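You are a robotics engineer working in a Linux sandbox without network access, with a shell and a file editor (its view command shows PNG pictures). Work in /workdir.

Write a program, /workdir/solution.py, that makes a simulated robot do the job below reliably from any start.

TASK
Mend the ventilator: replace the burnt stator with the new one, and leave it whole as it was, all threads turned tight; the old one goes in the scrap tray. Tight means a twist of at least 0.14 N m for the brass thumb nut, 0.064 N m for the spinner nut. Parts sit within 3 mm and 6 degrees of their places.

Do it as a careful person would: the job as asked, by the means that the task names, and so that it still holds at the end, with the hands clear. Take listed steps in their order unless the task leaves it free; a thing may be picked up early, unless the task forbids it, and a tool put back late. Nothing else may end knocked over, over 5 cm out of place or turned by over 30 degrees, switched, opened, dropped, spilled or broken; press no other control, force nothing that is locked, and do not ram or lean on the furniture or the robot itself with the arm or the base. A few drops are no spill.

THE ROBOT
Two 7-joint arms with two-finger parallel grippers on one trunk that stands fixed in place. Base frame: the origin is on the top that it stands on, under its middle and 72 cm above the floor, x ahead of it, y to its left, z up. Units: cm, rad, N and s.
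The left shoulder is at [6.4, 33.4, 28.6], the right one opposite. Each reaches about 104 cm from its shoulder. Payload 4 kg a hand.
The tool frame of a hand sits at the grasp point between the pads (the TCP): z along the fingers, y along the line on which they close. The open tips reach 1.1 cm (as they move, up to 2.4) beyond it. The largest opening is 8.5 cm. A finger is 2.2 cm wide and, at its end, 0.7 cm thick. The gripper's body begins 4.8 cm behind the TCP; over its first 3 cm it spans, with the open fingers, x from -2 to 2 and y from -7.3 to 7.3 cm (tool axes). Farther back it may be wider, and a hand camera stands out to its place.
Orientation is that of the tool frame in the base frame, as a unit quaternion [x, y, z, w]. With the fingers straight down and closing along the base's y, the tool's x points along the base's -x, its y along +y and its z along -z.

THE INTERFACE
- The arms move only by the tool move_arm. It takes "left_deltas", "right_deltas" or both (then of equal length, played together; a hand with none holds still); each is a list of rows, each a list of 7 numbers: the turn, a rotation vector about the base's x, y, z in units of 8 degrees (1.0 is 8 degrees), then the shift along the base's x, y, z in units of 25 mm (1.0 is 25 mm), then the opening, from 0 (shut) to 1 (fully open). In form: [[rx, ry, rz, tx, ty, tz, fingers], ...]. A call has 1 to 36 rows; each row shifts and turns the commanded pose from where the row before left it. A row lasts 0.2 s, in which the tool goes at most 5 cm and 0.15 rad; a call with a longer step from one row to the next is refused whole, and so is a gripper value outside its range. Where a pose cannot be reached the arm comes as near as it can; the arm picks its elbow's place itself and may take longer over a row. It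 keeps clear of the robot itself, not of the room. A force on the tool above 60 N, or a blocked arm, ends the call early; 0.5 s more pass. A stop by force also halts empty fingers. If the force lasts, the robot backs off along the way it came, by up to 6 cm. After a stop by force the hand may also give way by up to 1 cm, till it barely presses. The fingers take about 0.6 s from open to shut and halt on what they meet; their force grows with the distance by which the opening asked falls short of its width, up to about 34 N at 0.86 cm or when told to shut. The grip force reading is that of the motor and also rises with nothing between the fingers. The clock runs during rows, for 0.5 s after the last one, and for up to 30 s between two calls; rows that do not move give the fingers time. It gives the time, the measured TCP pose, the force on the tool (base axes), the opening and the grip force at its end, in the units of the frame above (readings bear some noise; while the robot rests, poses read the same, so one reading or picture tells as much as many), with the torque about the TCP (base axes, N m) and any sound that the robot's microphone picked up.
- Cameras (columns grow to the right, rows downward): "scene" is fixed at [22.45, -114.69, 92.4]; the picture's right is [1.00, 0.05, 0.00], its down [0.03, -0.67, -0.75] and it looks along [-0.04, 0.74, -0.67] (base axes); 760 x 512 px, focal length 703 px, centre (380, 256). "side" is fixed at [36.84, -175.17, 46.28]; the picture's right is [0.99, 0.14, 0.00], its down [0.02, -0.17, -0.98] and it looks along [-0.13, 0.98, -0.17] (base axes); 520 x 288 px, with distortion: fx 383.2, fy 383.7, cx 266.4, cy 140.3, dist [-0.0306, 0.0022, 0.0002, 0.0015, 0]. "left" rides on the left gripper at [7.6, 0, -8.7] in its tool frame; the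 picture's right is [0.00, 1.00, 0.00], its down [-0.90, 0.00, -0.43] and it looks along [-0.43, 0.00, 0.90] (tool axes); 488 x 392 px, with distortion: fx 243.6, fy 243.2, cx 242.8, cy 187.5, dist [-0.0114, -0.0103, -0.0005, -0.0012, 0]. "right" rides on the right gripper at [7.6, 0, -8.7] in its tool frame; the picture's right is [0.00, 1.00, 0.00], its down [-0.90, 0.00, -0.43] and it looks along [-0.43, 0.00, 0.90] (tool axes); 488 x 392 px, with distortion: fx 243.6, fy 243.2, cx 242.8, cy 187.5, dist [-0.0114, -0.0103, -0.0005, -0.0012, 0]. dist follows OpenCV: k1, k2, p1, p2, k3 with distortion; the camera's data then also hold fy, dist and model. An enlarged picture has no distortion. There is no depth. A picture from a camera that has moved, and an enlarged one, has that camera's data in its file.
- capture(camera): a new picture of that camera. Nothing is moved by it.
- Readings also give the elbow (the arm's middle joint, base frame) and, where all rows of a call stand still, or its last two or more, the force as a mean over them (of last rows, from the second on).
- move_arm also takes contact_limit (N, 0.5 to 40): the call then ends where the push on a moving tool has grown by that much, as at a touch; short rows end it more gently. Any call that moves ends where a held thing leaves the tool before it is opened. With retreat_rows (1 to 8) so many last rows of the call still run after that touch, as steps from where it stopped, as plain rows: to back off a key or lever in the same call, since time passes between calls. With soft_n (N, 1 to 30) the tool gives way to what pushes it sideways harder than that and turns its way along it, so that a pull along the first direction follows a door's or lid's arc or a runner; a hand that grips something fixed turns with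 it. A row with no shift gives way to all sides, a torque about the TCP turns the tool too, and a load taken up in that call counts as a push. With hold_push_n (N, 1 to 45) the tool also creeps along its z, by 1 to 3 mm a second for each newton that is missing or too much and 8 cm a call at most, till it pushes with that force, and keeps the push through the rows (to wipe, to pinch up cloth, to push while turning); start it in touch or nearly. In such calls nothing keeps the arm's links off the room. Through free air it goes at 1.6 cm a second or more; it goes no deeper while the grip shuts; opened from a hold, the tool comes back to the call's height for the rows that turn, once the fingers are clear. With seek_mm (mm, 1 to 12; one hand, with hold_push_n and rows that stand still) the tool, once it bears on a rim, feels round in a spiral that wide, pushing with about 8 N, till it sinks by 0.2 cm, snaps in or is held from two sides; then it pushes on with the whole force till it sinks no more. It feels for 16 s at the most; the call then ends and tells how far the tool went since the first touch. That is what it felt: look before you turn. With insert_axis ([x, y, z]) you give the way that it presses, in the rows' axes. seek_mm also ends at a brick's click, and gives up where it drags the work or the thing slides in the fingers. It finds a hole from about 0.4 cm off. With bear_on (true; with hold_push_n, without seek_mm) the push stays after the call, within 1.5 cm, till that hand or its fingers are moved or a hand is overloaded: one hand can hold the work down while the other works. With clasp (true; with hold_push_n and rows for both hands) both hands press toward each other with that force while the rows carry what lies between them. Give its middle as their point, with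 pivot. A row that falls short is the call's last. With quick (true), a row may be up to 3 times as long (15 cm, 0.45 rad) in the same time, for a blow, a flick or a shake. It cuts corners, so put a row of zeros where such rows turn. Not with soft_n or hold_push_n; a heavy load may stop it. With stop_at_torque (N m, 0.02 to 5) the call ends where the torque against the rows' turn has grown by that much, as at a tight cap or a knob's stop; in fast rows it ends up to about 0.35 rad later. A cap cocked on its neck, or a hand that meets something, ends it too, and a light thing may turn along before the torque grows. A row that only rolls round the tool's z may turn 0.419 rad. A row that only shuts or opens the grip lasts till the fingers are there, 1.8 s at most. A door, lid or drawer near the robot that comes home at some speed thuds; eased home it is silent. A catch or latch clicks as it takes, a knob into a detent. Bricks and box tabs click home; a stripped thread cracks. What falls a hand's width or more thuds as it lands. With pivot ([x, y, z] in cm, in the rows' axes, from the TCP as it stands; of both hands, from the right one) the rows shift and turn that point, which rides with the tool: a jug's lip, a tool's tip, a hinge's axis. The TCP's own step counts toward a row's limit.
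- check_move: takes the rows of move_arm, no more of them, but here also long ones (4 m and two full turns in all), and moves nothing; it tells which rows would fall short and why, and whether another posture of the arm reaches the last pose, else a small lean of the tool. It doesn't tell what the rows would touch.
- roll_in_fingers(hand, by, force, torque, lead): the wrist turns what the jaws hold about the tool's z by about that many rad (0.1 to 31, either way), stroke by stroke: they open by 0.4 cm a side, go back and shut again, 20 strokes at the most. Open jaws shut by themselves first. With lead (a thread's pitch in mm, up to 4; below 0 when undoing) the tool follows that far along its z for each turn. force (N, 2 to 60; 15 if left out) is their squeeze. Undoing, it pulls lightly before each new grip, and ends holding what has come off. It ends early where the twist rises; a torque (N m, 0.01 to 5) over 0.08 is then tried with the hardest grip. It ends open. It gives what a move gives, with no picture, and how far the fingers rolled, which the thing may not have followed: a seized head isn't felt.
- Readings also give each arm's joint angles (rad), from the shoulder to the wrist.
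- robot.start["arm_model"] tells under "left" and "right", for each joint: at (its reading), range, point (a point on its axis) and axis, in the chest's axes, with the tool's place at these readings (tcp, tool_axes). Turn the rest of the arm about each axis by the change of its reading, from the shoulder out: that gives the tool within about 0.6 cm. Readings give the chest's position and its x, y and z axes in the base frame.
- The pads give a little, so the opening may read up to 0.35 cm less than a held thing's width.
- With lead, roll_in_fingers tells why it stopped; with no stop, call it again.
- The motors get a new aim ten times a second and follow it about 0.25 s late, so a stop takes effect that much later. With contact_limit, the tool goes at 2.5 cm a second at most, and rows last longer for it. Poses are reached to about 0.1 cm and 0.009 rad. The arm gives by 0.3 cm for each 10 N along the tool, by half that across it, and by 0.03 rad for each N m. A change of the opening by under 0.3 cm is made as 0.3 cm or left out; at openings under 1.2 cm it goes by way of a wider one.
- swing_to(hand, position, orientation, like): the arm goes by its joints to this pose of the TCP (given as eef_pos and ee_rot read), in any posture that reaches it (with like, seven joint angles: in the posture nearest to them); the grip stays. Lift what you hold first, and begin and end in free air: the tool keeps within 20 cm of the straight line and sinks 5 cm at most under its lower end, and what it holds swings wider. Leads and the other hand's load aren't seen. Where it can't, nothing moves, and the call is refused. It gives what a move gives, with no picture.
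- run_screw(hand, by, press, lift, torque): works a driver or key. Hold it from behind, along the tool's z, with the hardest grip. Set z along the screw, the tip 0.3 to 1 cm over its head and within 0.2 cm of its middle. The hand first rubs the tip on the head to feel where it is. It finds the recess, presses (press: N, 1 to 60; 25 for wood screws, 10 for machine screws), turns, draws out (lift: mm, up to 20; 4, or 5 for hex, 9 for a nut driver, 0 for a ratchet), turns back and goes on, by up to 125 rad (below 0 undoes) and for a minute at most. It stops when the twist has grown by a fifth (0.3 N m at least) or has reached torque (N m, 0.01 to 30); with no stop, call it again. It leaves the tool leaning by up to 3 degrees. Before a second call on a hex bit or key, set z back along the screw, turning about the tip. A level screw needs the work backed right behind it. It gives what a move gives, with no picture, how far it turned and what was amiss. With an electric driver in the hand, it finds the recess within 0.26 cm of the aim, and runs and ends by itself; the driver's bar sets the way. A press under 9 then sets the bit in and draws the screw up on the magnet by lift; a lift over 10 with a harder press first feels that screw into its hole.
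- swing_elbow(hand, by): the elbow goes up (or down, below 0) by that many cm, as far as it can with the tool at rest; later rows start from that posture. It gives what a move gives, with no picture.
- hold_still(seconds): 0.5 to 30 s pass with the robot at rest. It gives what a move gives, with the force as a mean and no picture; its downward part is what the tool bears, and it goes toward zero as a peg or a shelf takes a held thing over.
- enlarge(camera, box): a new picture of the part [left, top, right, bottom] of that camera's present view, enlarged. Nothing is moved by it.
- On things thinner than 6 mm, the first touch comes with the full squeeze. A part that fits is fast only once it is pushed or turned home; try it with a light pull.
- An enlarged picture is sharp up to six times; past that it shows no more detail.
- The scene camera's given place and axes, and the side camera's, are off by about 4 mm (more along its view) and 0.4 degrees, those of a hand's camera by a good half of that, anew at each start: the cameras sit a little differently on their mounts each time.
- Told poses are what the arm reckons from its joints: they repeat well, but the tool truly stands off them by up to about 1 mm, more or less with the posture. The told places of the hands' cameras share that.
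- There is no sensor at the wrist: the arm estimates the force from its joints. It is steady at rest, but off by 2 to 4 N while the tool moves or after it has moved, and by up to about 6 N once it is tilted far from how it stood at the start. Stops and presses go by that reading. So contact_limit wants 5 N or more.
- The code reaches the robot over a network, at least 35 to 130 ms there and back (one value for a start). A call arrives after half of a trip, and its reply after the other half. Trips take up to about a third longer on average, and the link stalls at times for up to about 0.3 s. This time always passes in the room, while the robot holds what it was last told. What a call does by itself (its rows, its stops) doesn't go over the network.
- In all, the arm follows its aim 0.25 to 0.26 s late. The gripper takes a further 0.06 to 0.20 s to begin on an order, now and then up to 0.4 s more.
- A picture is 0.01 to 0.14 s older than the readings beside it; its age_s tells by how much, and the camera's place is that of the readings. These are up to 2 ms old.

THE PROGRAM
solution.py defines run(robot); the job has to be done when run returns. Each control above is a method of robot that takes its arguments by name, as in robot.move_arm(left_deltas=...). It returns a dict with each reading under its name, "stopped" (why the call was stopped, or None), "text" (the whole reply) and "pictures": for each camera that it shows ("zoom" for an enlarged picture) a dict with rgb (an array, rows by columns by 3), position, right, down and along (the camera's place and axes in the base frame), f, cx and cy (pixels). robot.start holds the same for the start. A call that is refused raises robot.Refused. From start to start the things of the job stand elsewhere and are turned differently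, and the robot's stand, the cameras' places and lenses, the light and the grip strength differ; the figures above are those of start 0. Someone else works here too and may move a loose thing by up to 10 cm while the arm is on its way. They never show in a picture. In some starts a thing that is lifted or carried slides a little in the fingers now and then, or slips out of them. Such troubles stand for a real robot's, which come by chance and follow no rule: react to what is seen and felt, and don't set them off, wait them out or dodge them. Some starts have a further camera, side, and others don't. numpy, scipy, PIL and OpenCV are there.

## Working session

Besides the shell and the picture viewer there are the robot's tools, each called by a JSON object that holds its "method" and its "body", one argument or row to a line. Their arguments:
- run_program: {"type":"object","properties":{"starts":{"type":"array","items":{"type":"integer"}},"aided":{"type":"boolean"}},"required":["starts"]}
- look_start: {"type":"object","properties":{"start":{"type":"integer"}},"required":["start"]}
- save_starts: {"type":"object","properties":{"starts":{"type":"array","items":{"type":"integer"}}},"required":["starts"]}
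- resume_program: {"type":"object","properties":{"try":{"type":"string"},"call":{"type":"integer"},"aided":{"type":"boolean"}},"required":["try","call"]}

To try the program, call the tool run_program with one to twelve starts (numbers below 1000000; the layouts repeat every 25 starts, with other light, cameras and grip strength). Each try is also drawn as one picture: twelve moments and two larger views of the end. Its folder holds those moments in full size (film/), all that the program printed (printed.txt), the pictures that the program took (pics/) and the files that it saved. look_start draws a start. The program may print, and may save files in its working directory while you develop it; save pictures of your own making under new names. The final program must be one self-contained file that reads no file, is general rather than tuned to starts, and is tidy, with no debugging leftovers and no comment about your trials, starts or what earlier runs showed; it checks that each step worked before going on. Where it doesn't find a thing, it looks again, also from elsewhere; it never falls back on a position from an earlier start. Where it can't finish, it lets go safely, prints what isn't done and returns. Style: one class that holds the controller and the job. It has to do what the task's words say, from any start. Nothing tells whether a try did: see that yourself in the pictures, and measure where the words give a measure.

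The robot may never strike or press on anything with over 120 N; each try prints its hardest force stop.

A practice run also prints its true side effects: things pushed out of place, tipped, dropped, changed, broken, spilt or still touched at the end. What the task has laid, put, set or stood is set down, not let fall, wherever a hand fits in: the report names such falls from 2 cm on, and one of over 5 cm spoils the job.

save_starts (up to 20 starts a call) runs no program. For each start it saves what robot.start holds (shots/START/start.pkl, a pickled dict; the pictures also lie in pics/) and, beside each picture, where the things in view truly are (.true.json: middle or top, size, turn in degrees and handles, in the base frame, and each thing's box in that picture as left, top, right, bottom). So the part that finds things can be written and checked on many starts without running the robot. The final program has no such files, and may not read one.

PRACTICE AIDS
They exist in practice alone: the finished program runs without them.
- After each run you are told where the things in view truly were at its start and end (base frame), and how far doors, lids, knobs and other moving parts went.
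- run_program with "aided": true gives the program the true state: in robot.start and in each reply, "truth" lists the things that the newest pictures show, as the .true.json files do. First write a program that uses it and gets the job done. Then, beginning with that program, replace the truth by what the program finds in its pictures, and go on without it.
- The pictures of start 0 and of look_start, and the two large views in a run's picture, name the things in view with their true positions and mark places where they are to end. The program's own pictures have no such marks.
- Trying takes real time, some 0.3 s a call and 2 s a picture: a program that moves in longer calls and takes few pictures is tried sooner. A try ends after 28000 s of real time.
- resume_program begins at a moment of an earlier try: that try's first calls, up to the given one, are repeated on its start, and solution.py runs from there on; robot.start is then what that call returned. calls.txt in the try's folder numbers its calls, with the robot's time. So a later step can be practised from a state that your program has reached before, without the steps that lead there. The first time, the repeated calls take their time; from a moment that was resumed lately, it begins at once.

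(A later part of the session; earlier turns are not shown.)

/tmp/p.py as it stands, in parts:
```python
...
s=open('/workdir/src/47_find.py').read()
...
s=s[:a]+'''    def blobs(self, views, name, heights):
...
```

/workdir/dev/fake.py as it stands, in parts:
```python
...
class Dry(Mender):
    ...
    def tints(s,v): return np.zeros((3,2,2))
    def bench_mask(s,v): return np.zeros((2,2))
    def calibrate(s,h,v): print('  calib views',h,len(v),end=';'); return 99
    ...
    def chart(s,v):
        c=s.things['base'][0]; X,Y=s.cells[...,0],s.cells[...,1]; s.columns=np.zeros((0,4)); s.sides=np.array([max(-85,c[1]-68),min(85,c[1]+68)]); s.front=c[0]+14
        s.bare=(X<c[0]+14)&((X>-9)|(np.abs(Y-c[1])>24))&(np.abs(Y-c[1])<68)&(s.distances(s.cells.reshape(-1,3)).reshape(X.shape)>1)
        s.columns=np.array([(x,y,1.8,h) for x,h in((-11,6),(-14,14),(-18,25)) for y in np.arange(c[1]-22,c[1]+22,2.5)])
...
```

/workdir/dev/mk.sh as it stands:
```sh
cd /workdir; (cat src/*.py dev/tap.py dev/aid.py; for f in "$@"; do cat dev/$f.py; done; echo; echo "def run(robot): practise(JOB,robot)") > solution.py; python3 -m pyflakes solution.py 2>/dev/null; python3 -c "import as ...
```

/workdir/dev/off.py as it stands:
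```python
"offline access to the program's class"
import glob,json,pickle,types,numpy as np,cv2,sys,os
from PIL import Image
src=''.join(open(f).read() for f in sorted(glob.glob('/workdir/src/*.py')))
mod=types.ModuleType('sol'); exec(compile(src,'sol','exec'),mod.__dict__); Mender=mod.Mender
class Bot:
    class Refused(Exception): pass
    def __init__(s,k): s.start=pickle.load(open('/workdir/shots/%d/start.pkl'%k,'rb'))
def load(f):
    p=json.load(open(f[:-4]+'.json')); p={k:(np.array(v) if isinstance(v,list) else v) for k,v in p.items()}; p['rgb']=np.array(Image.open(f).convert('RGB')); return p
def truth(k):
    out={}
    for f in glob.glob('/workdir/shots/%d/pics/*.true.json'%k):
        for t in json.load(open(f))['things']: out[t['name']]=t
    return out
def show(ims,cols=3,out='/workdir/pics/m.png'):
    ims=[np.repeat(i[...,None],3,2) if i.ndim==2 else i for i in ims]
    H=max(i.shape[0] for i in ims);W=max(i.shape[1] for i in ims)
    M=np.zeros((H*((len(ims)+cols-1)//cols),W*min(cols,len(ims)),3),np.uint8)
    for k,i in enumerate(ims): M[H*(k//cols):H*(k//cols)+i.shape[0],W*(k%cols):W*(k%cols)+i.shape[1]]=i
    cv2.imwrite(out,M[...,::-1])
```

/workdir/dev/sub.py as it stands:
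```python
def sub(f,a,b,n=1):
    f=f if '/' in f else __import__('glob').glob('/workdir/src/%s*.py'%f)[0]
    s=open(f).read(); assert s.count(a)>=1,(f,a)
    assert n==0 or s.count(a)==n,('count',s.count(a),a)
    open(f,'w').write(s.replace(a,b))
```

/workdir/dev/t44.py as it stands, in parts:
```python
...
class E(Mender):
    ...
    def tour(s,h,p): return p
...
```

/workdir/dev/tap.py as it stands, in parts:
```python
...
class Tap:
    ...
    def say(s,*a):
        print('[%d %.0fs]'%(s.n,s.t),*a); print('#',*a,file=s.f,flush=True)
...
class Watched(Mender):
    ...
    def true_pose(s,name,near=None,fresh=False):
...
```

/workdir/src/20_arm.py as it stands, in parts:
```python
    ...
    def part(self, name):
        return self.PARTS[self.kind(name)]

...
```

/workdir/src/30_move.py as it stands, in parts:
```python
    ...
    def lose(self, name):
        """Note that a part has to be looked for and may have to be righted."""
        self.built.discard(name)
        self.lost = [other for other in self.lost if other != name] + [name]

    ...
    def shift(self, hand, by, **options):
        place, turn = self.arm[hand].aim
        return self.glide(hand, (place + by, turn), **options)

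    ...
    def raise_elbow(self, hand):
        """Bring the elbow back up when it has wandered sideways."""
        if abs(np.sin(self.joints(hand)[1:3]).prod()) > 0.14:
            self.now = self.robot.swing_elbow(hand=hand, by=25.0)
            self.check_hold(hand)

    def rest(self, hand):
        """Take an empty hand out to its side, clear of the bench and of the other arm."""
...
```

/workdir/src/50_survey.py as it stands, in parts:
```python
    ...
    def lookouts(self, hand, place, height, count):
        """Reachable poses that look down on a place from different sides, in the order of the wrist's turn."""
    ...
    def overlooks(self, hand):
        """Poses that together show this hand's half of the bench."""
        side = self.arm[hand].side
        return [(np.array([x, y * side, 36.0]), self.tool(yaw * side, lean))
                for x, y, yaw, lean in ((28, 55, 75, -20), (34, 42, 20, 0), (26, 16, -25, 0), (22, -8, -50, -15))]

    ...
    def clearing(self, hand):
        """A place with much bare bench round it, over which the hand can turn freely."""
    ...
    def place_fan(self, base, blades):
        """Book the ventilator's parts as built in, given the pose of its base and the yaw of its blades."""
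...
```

View /workdir/pics/f42.png

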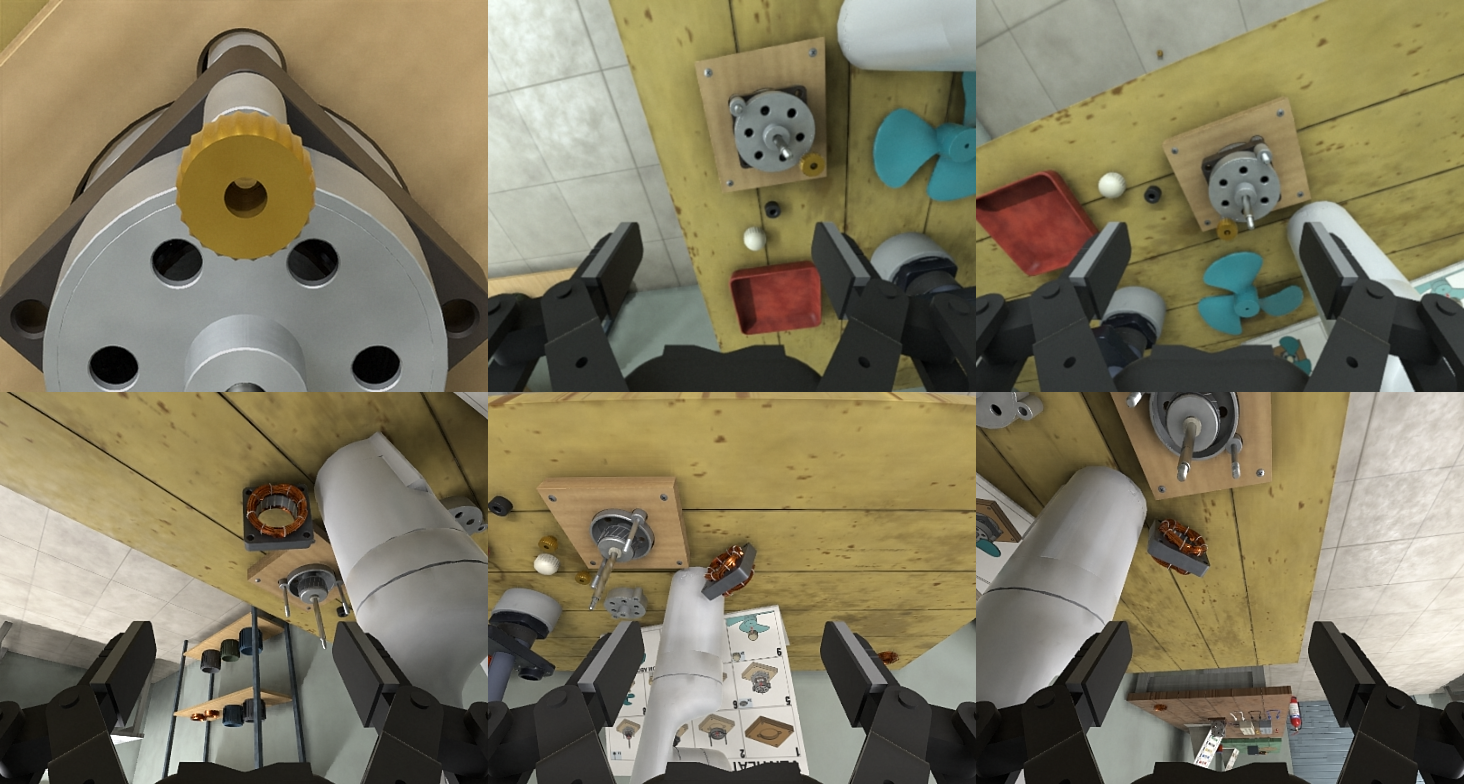

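```bash
cd /workdir/dev && cat aid2.py e6.py | head -70; echo ------; cat ds.py | head -40; echo -----; cat fake.py | head -90
```

```text
class Checked(Watched):
    "the real program; the truth is only compared and logged"
    ctx=None; last=None
    def zoom(s,h,middle,radius):
        v=super().zoom(h,middle,radius); s.keep(s.ctx[0],s.ctx[1],v,guess=s.ctx[2]); return v
    def fit(s,*a):
        r=super().fit(*a); s.last=round(float(r[1]),2); return r
    def versus(s,name,pose):
        t=s.true_pose(name,pose[0],True)
        if not t: return 'no truth'
        per={'stator':90,'shell':180,'impeller':360,'tray':90}.get(s.kind(name))
        return 'err %s %s tilt %s'%((pose[0]-t[0]).round(2).tolist(),round(s.wrap(s.yaw(pose)-s.yaw(t),per),1) if per else '',t[2].get('tilt'))
    def inspect(s,h,name,pose=None):
        guess=pose or s.things[name]; s.ctx=('inspect',name,guess); r=super().inspect(h,name,pose); p=s.things[name] if r else guess
        s.robot.say('   inspect' if pose is None else '   try',name,r,s.last,p[0].round(2).tolist(),s.versus(name,p),'built' if name in s.built else '','rec',len(s.records)-1); return r
    def inspect_held(s,h):
        held=s.arm[h].held; p0=s.compose(s.pose(h),held.pose); s.ctx=('held',held.name,p0); r=super().inspect_held(h); p=s.compose(s.pose(h),held.pose)
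        s.robot.say('   held',held.name,r,s.last,'moved',(p[0]-p0[0]).round(2).tolist(),'tilt %.1f'%np.degrees(np.arccos(min(1,p[1][2,2]))),s.versus(held.name,p),'rec',len(s.records)-1); return r
    def inspect_seat(s,h,name):
        s.ctx=('seat',name,s.seats[name]); super().inspect_seat(h,name); t=s.true_pose('rear',None,True); off=s.STUDS.get(name,np.zeros(3))
        s.robot.say('   seat',name,s.last,t and ('err',(s.seats[name][0]-t[0]-t[1]@off)[:2].round(2).tolist()),round(s.yaw(s.seats[name]),1),[brief(t) for t in s.robot.truth if 'rear' in t['name'] or 'rotor' in t['name']])
    def survey(s):
        super().survey()
        s.robot.say('survey',s.worker,'front',s.front,'bounds',s.bounds,{h:(a.mount.round(2).tolist(),a.tint.round(2).tolist()) for h,a in s.arm.items()},'columns',len(s.columns))
        for n in ('burnt stator','impeller','new stator','tray'):
            t=s.true_pose(n,s.things[n][0]); s.robot.say('   ',n,s.things[n][0].round(2).tolist(),round(s.yaw(s.things[n]),1),t and (t[0].round(2).tolist(),round(s.yaw(t),1)))
    def recover(s,name):
        s.robot.capture(camera='scene'); s.robot.say('SLIP',name,[brief(t) for t in s.robot.truth]); return super().recover(name)
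    def mend(s):
        super().mend(); s.robot.capture(camera='scene'); s.robot.say([brief(t) for t in s.robot.truth])

class KeyTest(Checked):
    def yaws(s):
        s.robot.capture(camera=s.worker); T={t['name']:t['yaw'] for t in s.robot.truth}
        if 'cage rotor' not in T:
            s.robot.capture(camera='scene'); T.update({t['name']:t['yaw'] for t in s.robot.truth})
        return [T.get(n) for n in('cage rotor','fan impeller','spinner nut')]
    def mend(s):
        super().mend(); s.robot.say('JOB DONE')
        k=s.start_turning('spinner'); h=s.worker
        s.glide(h,s.on_nut(k,-40),gap=3.9); s.grip(h,2.6); s.pause(h); s.robot.say('key',-40,s.yaws(),s.now[h+'_wrist_torque'])
        for roll in range(-32,50,8):
            s.glide(h,s.on_nut(k,roll)); s.pause(h); y=s.yaws(); s.robot.say('key',roll,y,s.now[h+'_wrist_torque'],s.now[s.helper+'_force'])
            if None not in y and s.wrap(y[2]-y[1]-first)>19 if roll>-32 else False: break
            if roll==-32: first=y[2]-y[1]
        s.grip(h,4.0); s.stop_turning(k); s.robot.say('key end',s.yaws())
        for h in s.HANDS: s.rest(h)
def run(robot): practise(KeyTest,robot)
class Nudging(Checked):
    def mend(s):
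        s.survey(); name='new stator'; plan=s.plan_nudge(name); s.robot.say('plan',plan and plan[0])
        if plan:
            s.nudge(*plan); s.lose(name); s.regain(name)
        fan=s.things['base'][0]; foot=min((a.points[0]*[1,1,0] for a in s.arm.values()),key=lambda p:np.linalg.norm(p-fan)); sg=np.sign(foot[1])
        for p in [foot+5.8*s.heading(a*sg) for a in (120,180,210,240)]+[6.3*s.heading(a) for a in (0,-130,120,30)]:
            name='other nut'; s.things[name]=(p,np.eye(3)); t0=time.process_time(); plan=s.plan_nudge(name); s.robot.say('AT',p.round(1),bool(plan),'cpu',round(time.process_time()-t0))
            with suppress(s.Blocked):
                if plan: s.nudge(*plan)
            del s.things[name]
        s.withdraw()
JOB=Nudging
------
"the recorded pictures"
import pickle,cv2,numpy as np,glob
from off import *
_c={}
def recs(run):
    run=run if isinstance(run,str) else '021_start%d'%run
    if run not in _c:
        R=pickle.load(open(f'/workdir/runs/{run}/records.pkl','rb'))
        for i,r in enumerate(R): r['picture']['rgb']=cv2.imdecode(r['picture']['rgb'],1); r['i']=i; r['run']=run
        _c[run]=R
    return _c[run]
def lab(im,t,w=None):
    im=np.ascontiguousarray(im).copy()
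    if w: im=cv2.resize(im,(w,int(im.shape[0]*w/im.shape[1])),interpolation=cv2.INTER_AREA)
    cv2.putText(im,t,(3,12),0,0.42,(255,0,255),1); return im
def sheet(run,idx,cols=5,w=380):
    R=recs(run); show([lab(R[i]['picture']['rgb'],'%d %s %s'%(i,R[i]['fn'],R[i]['name']),w) for i in idx],cols)
-----
"kinematic stand-in for checking plans and logic offline"
import sys,time,traceback
sys.path.insert(0,'/workdir/dev')
from off import *
from scipy.spatial.transform import Rotation
class Fake(Bot):
    def bind(s,m):
        s.m=m; s.t=0; s.calls=0; s.st={h:dict(q=m.joints(h),pose=m.pose(h),gap=8.5) for h in m.HANDS}; s.tight=set(); s.low=9; s.swings=0; s.short=0; s.elbows=0; s.high={}; s.expo=0; s.back=9
    def reply(s,stopped=None,text=''):
        s.calls+=1; r=dict(stopped=stopped,text=text,time=s.t)
        for h,a in s.st.items():
            r[h+'_eef_pos']=a['pose'][0].copy(); r[h+'_ee_rot']=Rotation.from_matrix(a['pose'][1]).as_quat(); r[h+'_joint angles']=a['q']; r[h+'_finger_gap']=a['gap']; r[h+'_force']=[0,0,0]; r[h+'_wrist_torque']=[0,0,0]
        return r
    def between(s,h):
        m=s.m; a=m.arm[h]
        if a.held: return a.held.name
        p=s.st[h]['pose'][0]
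        for n,(pl,t) in m.things.items():
            if m.kind(n) in m.PARTS and 'room' not in n and np.linalg.norm((p-pl)[:2])<(2.5 if 'stator' in n else 1.7) and 0.3<p[2]-pl[2]-m.part(n).floor<3 and (n not in m.built or m.kind(n)=='nut' or not any(m.things[o][0][2]>pl[2] for o in m.built)): return n
    def move_arm(s,left_deltas=None,right_deltas=None,contact_limit=None,**k):
        m=s.m; h='left' if left_deltas else 'right'; a=s.st[h]; rows=left_deltas or right_deltas; assert len(rows)<=36
        s.t+=0.6
        for r in rows:
            r=np.array(r); tw=np.radians(r[:3]*8); sh=r[3:6]*2.5
            p,R=a['pose']; roll=np.linalg.norm(np.cross(tw,R[:,2]))<1e-3
            assert np.linalg.norm(sh)<=5 and np.linalg.norm(tw)<=(0.419 if roll else 0.15),(r,)
            new=(p+sh,Rotation.from_rotvec(tw).as_matrix()@R); s.t+=0.2
            q,ok=m.solve(h,new[0][None],new[1][None],a['q'][None])
            if not ok[0]: print('   OUT OF REACH',h,new[0].round(1)); return s.reply(None,'out of reach')
            n=s.between(h); held=m.arm[h].held
            s.back=min(s.back,m.chain(h,q)[2][0,3,0])
            if held:
                pl=m.compose(new,held.pose)[0]; s.high[n]=max(s.high.get(n,0),pl[2])
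                if np.linalg.norm((pl-m.seats[n][0])[:2])>1: s.expo+=0.2*max(pl[2]-5,0)
            if contact_limit and held:
                pl=m.compose(new,held.pose)[0]; floor=0.0
                if np.linalg.norm((pl-m.seats[n][0])[:2])<0.5: floor=m.entry(n)[2]
                elif np.linalg.norm((pl-m.things['tray'][0])[:2])<3: floor=0.4
                if pl[2]<floor and sh[2]<0:
                    a['pose']=(new[0]+[0,0,floor-pl[2]],new[1]); a['q']=q[0]; return s.reply('force changed')
            if contact_limit and not held and n in s.tight and sh[2]>0 and a['gap']<m.part(n).width+0.1: return s.reply('force changed')
            a['pose'],a['q']=new,q[0]; g=r[6]*8.5
            if n and g<m.part(n).width and a['gap']>=m.part(n).width-0.1: g=m.part(n).width-0.05
            a['gap']=g
        return s.reply()
    def check_move(s,left_deltas=None,right_deltas=None):
        h='left' if left_deltas else 'right'; a=s.st[h]; rows=left_deltas or right_deltas; assert len(rows)<=36
        q=a['q']; pose=a['pose']; s.calls+=1
        for r in rows:
            r=np.array(r); end=(pose[0]+r[3:6]*2.5,Rotation.from_rotvec(np.radians(r[:3]*8)).as_matrix()@pose[1])
            for p,R in s.m.between(pose,end):
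                (q,),(ok,)=s.m.solve(h,p[None],R[None],q[None])
                if not ok: s.short+=1; return dict(text='would fall short')
            pose=end
        return dict(text='every row is in reach')
    def hold_still(s,seconds): s.t+=seconds; return s.reply()
    def roll_in_fingers(s,hand,**k): s.tight.add(s.between(hand)); s.t+=12; return s.reply('the twist rose to the torque asked for')
    def swing_elbow(s,hand,by):
        a=s.st[hand]; q=a['q'].copy(); s.elbows+=1
        def el(q): return s.m.chain(hand,q[None])[2][0,3,2]
        for f in range(80):
            pl,tu,po,ax=s.m.chain(hand,q[None]); J=np.concatenate([np.cross(ax,pl[:,None]-po),30*ax],2)[0]
            nv=np.linalg.svd(J.T)[2][-1]; best=q
            for sg in (1,-1):
                qq,ok=s.m.solve(hand,a['pose'][0][None],a['pose'][1][None],(q+sg*0.05*nv)[None])
                if ok[0] and el(qq[0])>el(best)+0.01: best=qq[0]
            if best is q: break
            q=best
        a['q']=q; s.t+=3; return s.reply()
    def swing_to(s,hand,position,orientation,like):
        s.st[hand].update(q=np.array(like),pose=(np.array(position),Rotation.from_quat(orientation).as_matrix())); s.t+=5; s.swings+=1; return s.reply()
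class Dry(Mender):
    verbose=False
    def snap(s,h): return types.SimpleNamespace(picture=None,hand=h)
    def view(s,*a): return types.SimpleNamespace(picture=None,hand=a[1])
    def tints(s,v): return np.zeros((3,2,2))
    def bench_mask(s,v): return np.zeros((2,2))
    def calibrate(s,h,v): print('  calib views',h,len(v),end=';'); return 99
    def fan(s): return np.array(s.T['burnt stator']['centre'])*[1,1,0]
    def blobs(s,v,n,height=0): return [(1,s.fan().tolist())]
    def fit(s,views,shape,pose,*a): return pose,0.9
    def blade_yaw(s,v,p,near,*a): return near
    def tray_as_booked(s,v): return True
    def sight(s,v,n):
        if n=='tray': s.things[n]=(s.fan()+[1.5,29,0],np.eye(3))
        elif n not in s.things: t=s.T[n]; s.things[n]=(np.array(t['centre'])*[1,1,0],s.spin(t['yaw']))
        return True
    def chart(s,v):
        c=s.things['base'][0]; X,Y=s.cells[...,0],s.cells[...,1]; s.columns=np.zeros((0,4)); s.sides=np.array([max(-85,c[1]-68),min(85,c[1]+68)]); s.front=c[0]+14
        s.bare=(X<c[0]+14)&((X>-9)|(np.abs(Y-c[1])>24))&(np.abs(Y-c[1])<68)&(s.distances(s.cells.reshape(-1,3)).reshape(X.shape)>1)
```

```bash
cd /workdir/dev && python3 - <<'E'
from sub import sub
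sub('10','''"stator": [(2.2, 7.4, (0, 90), 180)]}''','''"stator": [(2.2, 7.4, (0, 90), 180), (2.2, 4.3, (), 180)]}''')
sub('65','''        pose, yaws, found = self.things[name], np.arange(0, 360, 6.0), []
        middle = self.middle(name, pose)
''','''        pose, yaws, found = self.things[name], np.arange(0, 360, 6.0), []
        # Across its faces, a large part is taken near its rim and carried as it lies.
        middle, rim = self.middle(name, pose), max(self.part(name).radius - 2.8, 0.0)
''')
sub('65','''if sides else np.zeros(len(yaws))
            # A part''','''if sides else np.full(len(yaws), lean * bool(rim))
            # A part''')
sub('65','''np.radians(righting))) * (slant < 90)
''','''np.radians(righting))) * (slant < 90) - rim * (not sides)
''')
E
cat > e8.py <<'E'
class Again(Checked):
    "practice: goes on from a moment of an earlier try; what has been done so far is read from the truth"
    def survey(s):
        for h in sorted(s.HANDS,key=lambda h:s.arm[h].aim[0][2]):
            if s.arm[h].aim[0][2]<28: s.shift(h,(28-s.arm[h].aim[0][2])*s.UP)
            s.raise_elbow(h); s.rest(h)
        views=[]
        def gather(hand,poses):
            for view in s.tour(hand,poses):
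                views.append(view)
                bench=[np.dstack(s.tints(own)[:2])[s.bench_mask(own)>0] for own in views if own.hand==hand]
                s.arm[hand].tint=np.median(np.vstack(bench+[s.arm[hand].tint]),axis=0)
        for h in s.HANDS: gather(h,s.overlooks(h))
        fan=s.true_pose('rear')[0]*[1,1,0]; s.place_fan((fan,np.eye(3)),0.0)
        s.helper,s.worker=sorted(s.HANDS,key=lambda h:np.linalg.norm(s.arm[h].points[0]-fan))
        gather(s.worker,s.lookouts(s.worker,fan,28.0,4))
        s.built,s.fast,s.scrapped=set(),set(),True
        for n in ('tray','burnt stator','new stator','shell','collar','impeller','spinner'): s.things[n]=s.true_pose(n)[:2]
        for n,t in zip(s.STUDS,s.robot.known['brass thumb nut']): s.things[n]=(np.array(t['centre'])*[1,1,0],np.eye(3))
        s.chart(views)
        for h in (s.helper,s.worker):
            gather(h,s.lookouts(h,s.clearing(h),14.0,3)); s.calibrate(h,[v for v in views if v.hand==h])
        s.chart([s.view(v.picture,v.hand) for v in views]); s.lose('new stator')
        s.robot.say({n:p[0].round(1).tolist() for n,p in s.things.items()})
    def next_step(s): return None if 'new stator' in s.built and not s.lost else super().next_step()
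JOB=Again
CAP=700
E
sh mk.sh e8
```

```text
(no output)
```

{"method": "resume_program", "body": {
  "try": "042_start114",
  "call": 522,
  "aided": true
}}

```text
start 114: the program ran to its end; ended at 1080 s after 173 calls; force stops 0; side effects: none; picture: runs/043_start114/film.png
truly, at the start (base frame, cm): rear motor shell middle [19.2, -25.0, 5.0], turned 90.0 degrees; new stator middle [12.4, -45.9, 2.2], turned 147.0 degrees; front motor shell middle [19.2, -25.0, 7.0], turned 90.0 degrees; fan impeller middle [19.6, -24.5, 12.1], turned 90.0 degrees; dust collar middle [19.2, -25.0, 9.5], turned 90.0 degrees; brass thumb nut middle [22.1, -27.9, 8.3], turned 90.0 degrees; brass thumb nut middle [16.3, -22.1, 8.3], turned 90.0 degrees; spinner nut middle [19.2, -25.0, 15.0], turned 90.0 degrees; burnt stator middle [19.2, -25.0, 4.3], turned 90.0 degrees; scrap tray top [20.7, 4.0, 0.4], turned -90.0 degrees
truly, at the end (base frame, cm): rear motor shell middle [19.2, -25.0, 5.0], turned 90.0 degrees; new stator middle [13.7, -38.6, 3.8], turned -136.0 degrees; cage rotor middle [19.2, -24.9, 7.6], turned 127.0 degrees; front motor shell middle [1.4, -19.1, 1.8], turned 90.0 degrees; fan impeller middle [24.4, 24.3, 1.7], turned 17.0 degrees; dust collar middle [22.5, -10.0, 0.7], turned 90.0 degrees; brass thumb nut middle [16.5, -13.0, 0.9], turned -76.0 degrees; brass thumb nut middle [9.0, -14.5, 0.9], turned -153.0 degrees; spinner nut middle [12.0, -10.0, 1.2], turned -151.0 degrees; burnt stator middle [20.8, 3.9, 2.6], turned 90.0 degrees; scrap tray top [20.7, 4.0, 0.4], turned -90.0 degrees; leaflet middle [-15.8, -30.8, 13.3], turned 107.0 degrees
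swing right
[136 1029s] lose new stator
[136 1029s] {'base': [19.2, -25.0, 0.0], 'rotor': [19.2, -25.0, 0.0], 'shell': [1.4, -19.1, 0.0], 'collar': [22.5, -10.0, 0.0], 'second nut': [9.0, -14.5, 0.0], 'impeller': [23.8, 24.6, 0.0], 'first nut': [16.5, -13.0, 0.0], 'spinner': [12.0, -10.0, 0.0], 'burnt stator': [20.8, 3.9, 0.4], 'tray': [20.7, 4.0, 0.0], 'new stator': [13.7, -38.6, -0.4]}
[137 1029s] LOST new stator ['new stato [13.7, -38.6, 3.8] y-136 t70']
[137 1029s] regain new stator
[137 1029s] search new stator
[143 1047s] swing left
[164 1070s]    guesses new stator [[13.3, -38.9, 4.4]] recs to 21
[164 1070s] examine new stator [13.32, -38.9, 4.4]
[173 1080s] FAILED KeyError('right')
                                                                   ~~~~~~~~~~~~~~^^^^^^
  File "solution.py", line 1999, in wrapper
    s.robot.say(_n,*map(fmt,a)); r=_f(s,*a,**k)
                                   ~~^^^^^^^^^^
  File "solution.py", line 1591, in regain
    self.search(name)
    ~~~~~~~~~~~^^^^^^
  File "solution.py", line 1999, in wrapper
    s.robot.say(_n,*map(fmt,a)); r=_f(s,*a,**k)
                                   ~~^^^^^^^^^^
  File "solution.py", line 1138, in search
    if self.look_round(name, expected):
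       ~~~~~~~~~~~~~~~^^^^^^^^^^^^^^^^
  File "solution.py", line 1131, in look_round
    return any(self.examine(name, point) for point in self.guesses(views, name, np.arange(0.8, 17.0, 1.2)))
  File "solution.py", line 1131, in <genexpr>
    return any(self.examine(name, point) for point in self.guesses(views, name, np.arange(0.8, 17.0, 1.2)))
               ~~~~~~~~~~~~^^^^^^^^^^^^^
  File "solution.py", line 2046, in examine
    s.ctx=('fallen',name,(point,np.eye(3))); r=super().examine(name,point); p=s.things[name]
                                               ~~~~~~~~~~~~~~~^^^^^^^^^^^^
  File "solution.py", line 1999, in wrapper
    s.robot.say(_n,*map(fmt,a)); r=_f(s,*a,**k)
                                   ~~^^^^^^^^^^
  File "solution.py", line 1441, in examine
    views = [self.zoom(hand, point, max(looks.field, 0.8 * part.radius) + 0.5) for _ in self.tour(hand, poses)]
             ~~~~~~~~~^^^^^^^^^^^^^^^^^^^^^^^^^^^^^^^^^^^^^^^^^^^^^^^^^^^^^^^^
  File "solution.py", line 2015, in zoom
    v=super().zoom(h,middle,radius); s.keep(s.ctx[0],s.ctx[1],v,guess=s.ctx[2]); return v
  File "solution.py", line 670, in zoom
    lens = self.view(start["pictures"][hand], hand)
                     ~~~~~~~~~~~~~~~~~^^^^^^
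KeyError: 'right'
```

```bash
cd /workdir/dev && grep -n "def zoom" -A22 ../src/40_see.py; python3 - <<'E'
from sub import sub
sub('/workdir/dev/e8.py','''    def survey(s):
''','''    def survey(s):
        s.robot.start=dict(s.robot.start,pictures={h:s.robot.capture(camera=h)['pictures'][h] for h in s.HANDS})
''')
E
sh mk.sh e8
```

```text
59:    def zoom(self, hand, middle, radius):
60-        """An enlarged picture of what lies within a radius of a point."""
61-        self.pause(hand)
62-        start = self.robot.start
63-        lens = self.view(start["pictures"][hand], hand)
64-        then = np.array(start[hand + "_eef_pos"]), Rotation.from_quat(start[hand + "_ee_rot"]).as_matrix()
65-        point = self.compose(then, self.compose(self.invert(self.pose(hand)), (middle, np.eye(3))))[0]
66-        size = np.array(lens.rgb.shape[1::-1])
67-        half = size * np.clip(radius * lens.f[0] / np.linalg.norm(point - lens.eye) / size[1], 1 / 12, 1 / 2)
68-        pixel = np.clip(self.project(lens, point), half, size - half)
69-        box = np.r_[pixel - half, pixel + half].round().astype(int).tolist()
70-        return self.view(self.robot.enlarge(camera=hand, box=box)["pictures"]["zoom"], hand)
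71-
72-    @staticmethod
73-    def tints(view):
74-        """Per pixel: log ratios red over green and green over blue, and log brightness."""
75-        light = np.log(cv2.GaussianBlur(view.rgb.astype(np.float32), (0, 0), 1.0) + 8)
76-        return light[..., 0] - light[..., 1], light[..., 1] - light[..., 2], light.mean(2)
77-
78-    def bench_mask(self, view):
79-        """The pixels that show the bare, yellow bench."""
80-        red, yellow, _ = self.tints(view)
81-        likely = (yellow > 0.38) & (red > -0.02) & (red < 0.32)
```

{"method": "resume_program", "body": {
  "try": "042_start114",
  "call": 522,
  "aided": true
}}

```text
start 114: the program ran to its end; ended at 1806 s after 700 calls; force stops 0; side effects: none; picture: runs/044_start114/film.png
truly, at the start (base frame, cm): rear motor shell middle [19.2, -25.0, 5.0], turned 90.0 degrees; new stator middle [12.4, -45.9, 2.2], turned 147.0 degrees; front motor shell middle [19.2, -25.0, 7.0], turned 90.0 degrees; fan impeller middle [19.6, -24.5, 12.1], turned 90.0 degrees; dust collar middle [19.2, -25.0, 9.5], turned 90.0 degrees; brass thumb nut middle [22.1, -27.9, 8.3], turned 90.0 degrees; brass thumb nut middle [16.3, -22.1, 8.3], turned 90.0 degrees; spinner nut middle [19.2, -25.0, 15.0], turned 90.0 degrees; burnt stator middle [19.2, -25.0, 4.3], turned 90.0 degrees; scrap tray top [20.7, 4.0, 0.4], turned -90.0 degrees
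truly, at the end (base frame, cm): rear motor shell middle [19.2, -25.0, 5.0], turned 90.0 degrees; new stator middle [26.1, -42.0, 3.7], turned -18.0 degrees; cage rotor middle [19.2, -24.9, 7.6], turned 127.0 degrees; front motor shell middle [1.4, -19.1, 1.8], turned 90.0 degrees; fan impeller middle [24.4, 24.3, 1.7], turned 17.0 degrees; dust collar middle [22.5, -10.0, 0.7], turned 90.0 degrees; brass thumb nut middle [16.5, -13.0, 0.9], turned -76.0 degrees; brass thumb nut middle [9.0, -14.5, 0.9], turned -153.0 degrees; spinner nut middle [12.0, -10.0, 1.2], turned -151.0 degrees; burnt stator middle [20.8, 3.9, 2.6], turned 90.0 degrees; scrap tray top [20.7, 4.0, 0.4], turned -90.0 degrees
725s]    examined new stator True ([12.68, -39.47, 3.76], 90, None) lost TRUE ['new stato [12.6, -39.5, 3.7] y55 t90'] rec 113
[658 1725s] stand_up new stator right yaw 312.0 lean 45 -> 45 left 90 width 4.3 rating -18.9 to [24.0, -41.5, 0.0] 342.0
[669 1763s] put_aside right ([24.0, -41.5, 0.0], 342.0)
[669 1763s] set_down right [24.0, -41.5, 0.0] 342.0
[671 1765s] lose new stator
[675 1772s] lose new stator
[676 1772s] LOST new stator ['new stato [26.1, -42.0, 3.7] y-18 t90']
[676 1772s] regain new stator
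[676 1772s] search new stator
[695 1796s]    guesses new stator [[26.3, -42.0, 4.4]] recs to 117
[695 1796s] examine new stator [26.3, -42.0, 4.4]
[701 1806s] FAILED KeyError('call cap')
                               ~~^^^^^^^^^^
  File "solution.py", line 1591, in regain
    self.search(name)
    ~~~~~~~~~~~^^^^^^
  File "solution.py", line 1999, in wrapper
    s.robot.say(_n,*map(fmt,a)); r=_f(s,*a,**k)
                                   ~~^^^^^^^^^^
  File "solution.py", line 1138, in search
    if self.look_round(name, expected):
       ~~~~~~~~~~~~~~~^^^^^^^^^^^^^^^^
  File "solution.py", line 1131, in look_round
    return any(self.examine(name, point) for point in self.guesses(views, name, np.arange(0.8, 17.0, 1.2)))
  File "solution.py", line 1131, in <genexpr>
    return any(self.examine(name, point) for point in self.guesses(views, name, np.arange(0.8, 17.0, 1.2)))
               ~~~~~~~~~~~~^^^^^^^^^^^^^
  File "solution.py", line 2046, in examine
    s.ctx=('fallen',name,(point,np.eye(3))); r=super().examine(name,point); p=s.things[name]
                                               ~~~~~~~~~~~~~~~^^^^^^^^^^^^
  File "solution.py", line 1999, in wrapper
    s.robot.say(_n,*map(fmt,a)); r=_f(s,*a,**k)
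                                   ~~^^^^^^^^^^
  File "solution.py", line 1441, in examine
    views = [self.zoom(hand, point, max(looks.field, 0.8 * part.radius) + 0.5) for _ in self.tour(hand, poses)]
             ~~~~~~~~~^^^^^^^^^^^^^^^^^^^^^^^^^^^^^^^^^^^^^^^^^^^^^^^^^^^^^^^^
  File "solution.py", line 2015, in zoom
    v=super().zoom(h,middle,radius); s.keep(s.ctx[0],s.ctx[1],v,guess=s.ctx[2]); return v
  File "solution.py", line 677, in zoom
    return self.view(self.robot.enlarge(camera=hand, box=box)["pictures"]["zoom"], hand)
                     ~~~~~~~~~~~~~~~~~~^^^^^^^^^^^^^^^^^^^^^^
  File "solution.py", line 1955, in call
    if s.n>CAP: raise KeyError('call cap')
                ^^^^^^^^^^^^^^^^^^^^^^^^^^
KeyError: 'call cap'
```

```bash
cd /workdir && grep '^\[' runs/044_start114/printed.txt | grep -v "search\|regain\|guesses\| lose \|swing\|examine new" | cut -c1-220
```

```text
[139 1031s] {'base': [19.2, -25.0, 0.0], 'rotor': [19.2, -25.0, 0.0], 'impeller': [23.8, 24.6, 0.0], 'second nut': [9.0, -14.5, 0.0], 'collar': [22.5, -10.0, 0.0], 'spinner': [12.0, -10.0, 0.0], 'shell': [1.4, -19.1, 0.0
[140 1031s] LOST new stator ['new stato [13.7, -38.6, 3.8] y-136 t70']
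[195 1095s]       free fit 4 views [13.76, -38.5, 3.84] tilt 70 toward -136 a 0.55 cpu 22
[195 1095s]    examined new stator True ([13.76, -38.5, 3.84], 70, None) lost TRUE ['new stato [13.7, -38.6, 3.8] y-136 t70'] rec 29
[195 1095s] stand_up new stator left yaw 42.0 lean 45 -> 25 left 90 width 7.4 rating -13.5 to [24.0, -41.5, 0.0] 72.0
[205 1130s]    close_in failed
[206 1130s] LOST new stator ['new stato [13.7, -38.6, 3.8] y-136 t70']
[262 1186s]       free fit 3 views [13.73, -38.51, 3.83] tilt 70 toward -136 a 0.51 cpu 14
[262 1186s]    examined new stator True ([13.73, -38.51, 3.83], 70, None) lost TRUE ['new stato [13.7, -38.6, 3.8] y-136 t70'] rec 41
[262 1186s] stand_up new stator left yaw 222.0 lean -45 -> -25 left 90 width 7.4 rating -13.6 to [19.5, -41.5, 0.0] 252.0
[272 1218s]    close_in failed
[273 1218s] LOST new stator ['new stato [13.7, -38.6, 3.8] y-136 t70']
[331 1278s]       free fit 3 views [13.65, -38.59, 3.87] tilt 110 toward 44 a 0.56 cpu 14
[331 1278s]    examined new stator True ([13.65, -38.59, 3.87], 110, None) lost TRUE ['new stato [13.7, -38.6, 3.8] y-136 t70'] rec 53
[331 1278s] stand_up new stator left yaw 216.0 lean -60 -> 45 left 5 width 7.4 rating -8.8 to [24.0, -41.5, 0.0] 66.0
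[341 1310s]    close_in failed
[342 1310s] LOST new stator ['new stato [13.7, -38.6, 3.8] y-136 t70']
[399 1370s]       free fit 4 views [13.67, -38.59, 3.85] tilt 110 toward 44 a 0.58 cpu 20
[399 1370s]    examined new stator True ([13.67, -38.59, 3.85], 110, None) lost TRUE ['new stato [13.7, -38.6, 3.8] y-136 t70'] rec 65
[399 1370s] stand_up new stator right yaw 216.0 lean -60 -> 45 left 5 width 7.4 rating -9.8 to [24.0, -41.5, 0.0] 306.0
[404 1398s]    close_in failed
[405 1398s] LOST new stator ['new stato [13.7, -38.6, 3.8] y-136 t70']
[457 1445s]       free fit 4 views [13.75, -38.51, 3.84] tilt 70 toward -136 a 0.54 cpu 18
[457 1445s]    examined new stator True ([13.75, -38.51, 3.84], 70, None) lost TRUE ['new stato [13.7, -38.6, 3.8] y-136 t70'] rec 77
[457 1445s] stand_up new stator left yaw 216.0 lean -30 -> -10 left 90 width 7.4 rating -14.8 to [19.5, -40.0, 0.0] 246.0
[467 1482s]    close_in failed
[468 1482s] LOST new stator ['new stato [13.7, -38.6, 3.8] y-136 t70']
[528 1542s]       free fit 4 views [13.66, -38.6, 3.86] tilt 110 toward 44 a 0.53 cpu 17
[528 1542s]    examined new stator True ([13.66, -38.6, 3.86], 110, None) lost TRUE ['new stato [13.7, -38.6, 3.8] y-136 t70'] rec 89
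[528 1542s] stand_up new stator left yaw 36.0 lean 30 -> -50 left 30 width 7.4 rating -10.5 to [16.5, -43.0, 0.0] -144.0
[537 1574s]    close_in failed
[538 1574s] LOST new stator ['new stato [13.7, -38.6, 3.8] y-136 t70']
[593 1628s]       free fit 4 views [13.66, -38.58, 3.86] tilt 109 toward 44 a 0.58 cpu 20
[593 1628s]    examined new stator True ([13.66, -38.58, 3.86], 109, None) lost TRUE ['new stato [13.7, -38.6, 3.8] y-136 t70'] rec 101
[593 1628s] nudge right ([19.89, -35.35, 2.43], [[-0.38, 0.64, -0.66], [0.32, 0.77, 0.56], [0.87, 0.0, -0.5]]) [-2.83, -2.83, 0.0]
[605 1670s] LOST new stator ['new stato [12.8, -39.3, 3.8] y-140 t85']
[658 1725s]       free fit 4 views [12.68, -39.47, 3.76] tilt 90 toward -140 a 0.53 cpu 21
[658 1725s]    examined new stator True ([12.68, -39.47, 3.76], 90, None) lost TRUE ['new stato [12.6, -39.5, 3.7] y55 t90'] rec 113
[658 1725s] stand_up new stator right yaw 312.0 lean 45 -> 45 left 90 width 4.3 rating -18.9 to [24.0, -41.5, 0.0] 342.0
[669 1763s] put_aside right ([24.0, -41.5, 0.0], 342.0)
[669 1763s] set_down right [24.0, -41.5, 0.0] 342.0
[676 1772s] LOST new stator ['new stato [26.1, -42.0, 3.7] y-18 t90']
[701 1806s] FAILED KeyError('call cap')
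```

```bash
cd /workdir && grep -B3 "close_in failed" runs/044_start114/log.txt | cut -c1-420; sed -n '/^659 /,/^676 /p' runs/044_start114/log.txt | cut -c1-250
```

```text
203 1129.4 swing_elbow {'hand': 'left', 'by': 25.0} p[16.32, -36.11, 14.41] yaw42 F[1.5, 1.2, -3.6] T[-0.28, 0.5, -0.05] gap8.51 gf0 q[0.97, 0.97, -0.31, 1.19, -0.67, 0.87, -1.44] ['left hand out of reach, approached as far as the arm can: row 1']
204 1129.4 check_move {'left_deltas': 2} ["left hand would fall short: row 1, 2 (row 1: the arm would meet the robot's body; short by 3.8 cm and 0.0 rad; no clear posture reaches the last pose from here)"]
205 1130.2 move_arm {'left_deltas': 1} p[16.33, -36.11, 14.4] yaw42 F[1.5, 1.2, -3.7] T[-0.28, 0.51, -0.05] gap8.51 gf0 q[0.97, 0.97, -0.31, 1.19, -0.67, 0.87, -1.45] 
#    close_in failed
--
270 1215.8 swing_elbow {'hand': 'left', 'by': 25.0} p[16.52, -36.14, 14.45] yaw222 F[-0.1, 0.3, -0.9] T[0.13, 0.25, -0.11] gap8.51 gf0 q[0.99, 0.96, -0.26, 1.19, -0.72, 0.89, 1.72] ['left hand out of reach, approached as far as the arm can: row 1']
271 1215.8 check_move {'left_deltas': 2} ["left hand would fall short: row 1, 2 (row 1: the arm would meet the robot's body; short by 2.8 cm and 0.0 rad; no clear posture reaches the last pose from here)"]
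272 1217.5 move_arm {'left_deltas': 1} p[16.42, -36.19, 14.41] yaw222 F[0.5, -0.1, -0.8] T[0.22, 0.32, -0.05] gap8.51 gf0 q[0.99, 0.96, -0.26, 1.19, -0.72, 0.89, 1.72] 
#    close_in failed
--
339 1308.8 swing_elbow {'hand': 'left', 'by': 25.0} p[17.21, -35.89, 13.42] yaw216 F[1.3, 1.7, -1.5] T[0.05, 0.25, -0.06] gap8.51 gf0 q[0.91, 1.12, -0.24, 1.12, -0.99, 1.1, 2.07] ['left hand out of reach, approached as far as the arm can: row 1']
340 1308.8 check_move {'left_deltas': 2} ["left hand would fall short: row 2 (row 2: the arm would meet the robot's body; short by 5.2 cm and 0.0 rad; no clear posture reaches the last pose from here)"]
341 1310.5 move_arm {'left_deltas': 1} p[17.16, -35.97, 13.38] yaw216 F[1.5, 2.2, -1.2] T[0.09, 0.26, 0.02] gap8.51 gf0 q[0.91, 1.12, -0.24, 1.12, -0.99, 1.1, 2.06] 
#    close_in failed
--
402 1397.0 swing_elbow {'hand': 'right', 'by': 25.0} p[17.26, -35.81, 13.17] yaw216 F[0.0, 1.2, 2.8] T[0.18, -0.58, -0.06] gap8.51 gf0 q[0.51, 0.76, 0.19, 2.18, 0.17, 1.24, -2.96] ['right hand out of reach, approached as far as the arm can: row 1']
403 1397.0 check_move {'right_deltas': 2} ["right hand would fall short: row 2 (row 2: the arm would meet the robot's body; short by 4.9 cm and 0.0 rad; no clear posture reaches the last pose from here; it does with the tool turned by [-0.07, 0.401, -0.314] rad ab"]
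404 1397.9 move_arm {'right_deltas': 1} p[17.26, -35.81, 13.17] yaw216 F[0.0, 1.3, 2.9] T[0.17, -0.58, -0.07] gap8.51 gf0 q[0.51, 0.76, 0.19, 2.18, 0.17, 1.24, -2.96] 
#    close_in failed
--
465 1480.8 swing_elbow {'hand': 'left', 'by': 25.0} p[16.07, -36.91, 15.29] yaw216 F[1.2, 0.6, -2.2] T[-0.09, 0.45, -0.14] gap8.51 gf0 q[1.14, 0.99, -0.19, 0.91, -0.38, 1.12, 1.42] ['left hand out of reach, approached as far as the arm can: row 1']
466 1480.8 check_move {'left_deltas': 2} ["left hand would fall short: row 1, 2 (row 1: the arm would meet the robot's body; short by 3.5 cm and 0.0 rad; no clear posture reaches the last pose from here)"]
467 1482.5 move_arm {'left_deltas': 1} p[15.96, -36.95, 15.24] yaw216 F[1.3, 0.9, -1.8] T[-0.02, 0.48, -0.1] gap8.51 gf0 q[1.14, 0.99, -0.19, 0.91, -0.38, 1.11, 1.42] 
#    close_in failed
--
535 1573.0 swing_elbow {'hand': 'left', 'by': 25.0} p[15.93, -37.06, 15.25] yaw36 F[1.4, 0.9, 0.2] T[-0.07, 0.2, -0.1] gap8.51 gf0 q[1.19, 0.98, -0.07, 0.9, -0.48, 1.14, -1.68] ['left hand out of reach, approached as far as the arm can: row 1']
536 1573.0 check_move {'left_deltas': 2} ["left hand would fall short: row 1, 2 (row 1: the arm would meet the robot's body; short by 4.1 cm and 0.0 rad; no clear posture reaches the last pose from here)"]
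537 1573.8 move_arm {'left_deltas': 1} p[15.94, -37.06, 15.24] yaw36 F[1.5, 1.0, 0.2] T[-0.08, 0.22, -0.1] gap8.51 gf0 q[1.19, 0.99, -0.07, 0.9, -0.48, 1.14, -1.68] 
#    close_in failed
659 1725.3 check_move {'right_deltas': 4} 
660 1750.6 move_arm {'right_deltas': 16} p[16.36, -43.36, 16.18] yaw-48 F[1.8, 0.0, 1.1] T[-0.41, 0.0, 0.04] gap5.72 gf0 q[-0.71, 0.51, 0.15, 2.1, -0.05, 1.31, 0.06] 
661 1750.6 check_move {'right_deltas': 2} 
662 1751.7 move_arm {'right_deltas': 2} p[15.61, -42.48, 12.25] yaw-48 F[3.4, 0.2, 1.0] T[-0.34, 0.18, 0.09] gap5.72 gf0 q[-0.71, 0.6, 0.14, 2.17, -0.06, 1.17, 0.07] 
663 1754.8 move_arm {'right_deltas': 13, 'contact_limit': 9} p[14.43, -41.17, 6.39] yaw-48 F[2.2, 0.1, 0.2] T[-0.22, -0.03, 0.1] gap5.72 gf0 q[-0.72, 0.75, 0.13, 2.24, -0.09, 0.94, 0.1] 
664 1755.6 move_arm {'right_deltas': 1} p[14.51, -41.49, 6.45] yaw-48 F[2.5, 0.0, 0.1] T[-0.23, 0.1, 0.14] gap5.72 gf0 q[-0.73, 0.75, 0.13, 2.23, -0.09, 0.95, 0.1] 
665 1756.4 move_arm {'right_deltas': 1} p[14.39, -41.52, 6.53] yaw-48 F[2.3, 1.0, -0.5] T[-0.24, 0.23, 0.03] gap5.72 gf0 q[-0.73, 0.74, 0.13, 2.23, -0.09, 0.95, 0.1] 
666 1757.2 move_arm {'right_deltas': 1} p[14.54, -41.6, 6.53] yaw-48 F[1.9, 1.0, 0.4] T[-0.41, 0.06, 0.05] gap5.72 gf0 q[-0.73, 0.75, 0.13, 2.23, -0.09, 0.96, 0.1] 
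667 1758.4 move_arm {'right_deltas': 1} p[14.54, -41.62, 6.52] yaw-48 F[1.1, 0.3, -0.4] T[-0.42, 0.2, -0.06] gap4.32 gf42 q[-0.72, 0.75, 0.13, 2.23, -0.09, 0.96, 0.1] 
668 1759.7 move_arm {'right_deltas': 1} p[14.55, -41.58, 6.52] yaw-48 F[2.0, -1.3, -0.4] T[-0.39, 0.17, 0.0] gap4.32 gf21 q[-0.72, 0.74, 0.13, 2.23, -0.09, 0.96, 0.1] 
669 1762.9 move_arm {'right_deltas': 13, 'contact_limit': 25} p[14.55, -41.61, 11.3] yaw-48 F[4.7, -3.7, -6.8] T[-0.08, -0.12, -0.35] gap4.28 gf21 q[-0.72, 0.6, 0.15, 2.22, -0.07, 1.1, 0.09] 
# put_aside right ([24.0, -41.5, 0.0], 342.0)
# set_down right [24.0, -41.5, 0.0] 342.0
670 1762.9 check_move {'right_deltas': 7} 
671 1765.3 move_arm {'right_deltas': 7} p[26.59, -42.05, 11.93] yaw-18 F[1.1, 0.3, -5.5] T[-0.1, -0.23, -0.16] gap4.28 gf21 q[-0.37, 0.71, -0.0, 1.87, 0.04, 1.34, 0.02] 
# lose new stator
672 1766.3 move_arm {'right_deltas': 1, 'contact_limit': 9} p[26.52, -42.08, 10.97] yaw-18 F[-0.3, 0.1, -3.5] T[-0.22, -0.56, -0.23] gap4.28 gf21 q[-0.37, 0.73, -0.0, 1.87, 0.04, 1.32, 0.02] 
673 1769.0 move_arm {'right_deltas': 13, 'contact_limit': 6} p[26.5, -42.06, 8.01] yaw-18 F[1.9, 0.2, -3.7] T[-0.27, -0.33, -0.11] gap4.28 gf21 q[-0.37, 0.79, 0.0, 1.88, 0.04, 1.25, 0.02] ["stopped in row 10 (right hand): the force on the tool change
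674 1770.0 move_arm {'right_deltas': 1} p[26.55, -42.09, 8.06] yaw-18 F[2.0, -0.6, 1.7] T[-0.19, -0.26, -0.21] gap5.69 gf0 q[-0.37, 0.79, 0.0, 1.88, 0.04, 1.25, 0.02] 
675 1771.9 move_arm {'right_deltas': 7} p[29.21, -42.87, 17.99] yaw-18 F[1.6, -0.4, 0.4] T[-0.09, -0.06, -0.15] gap5.69 gf0 q[-0.36, 0.63, 0.0, 1.73, 0.04, 1.55, 0.03] 
# lose new stator
676 1771.9 capture {'camera': 'scene'} ['taken']
```

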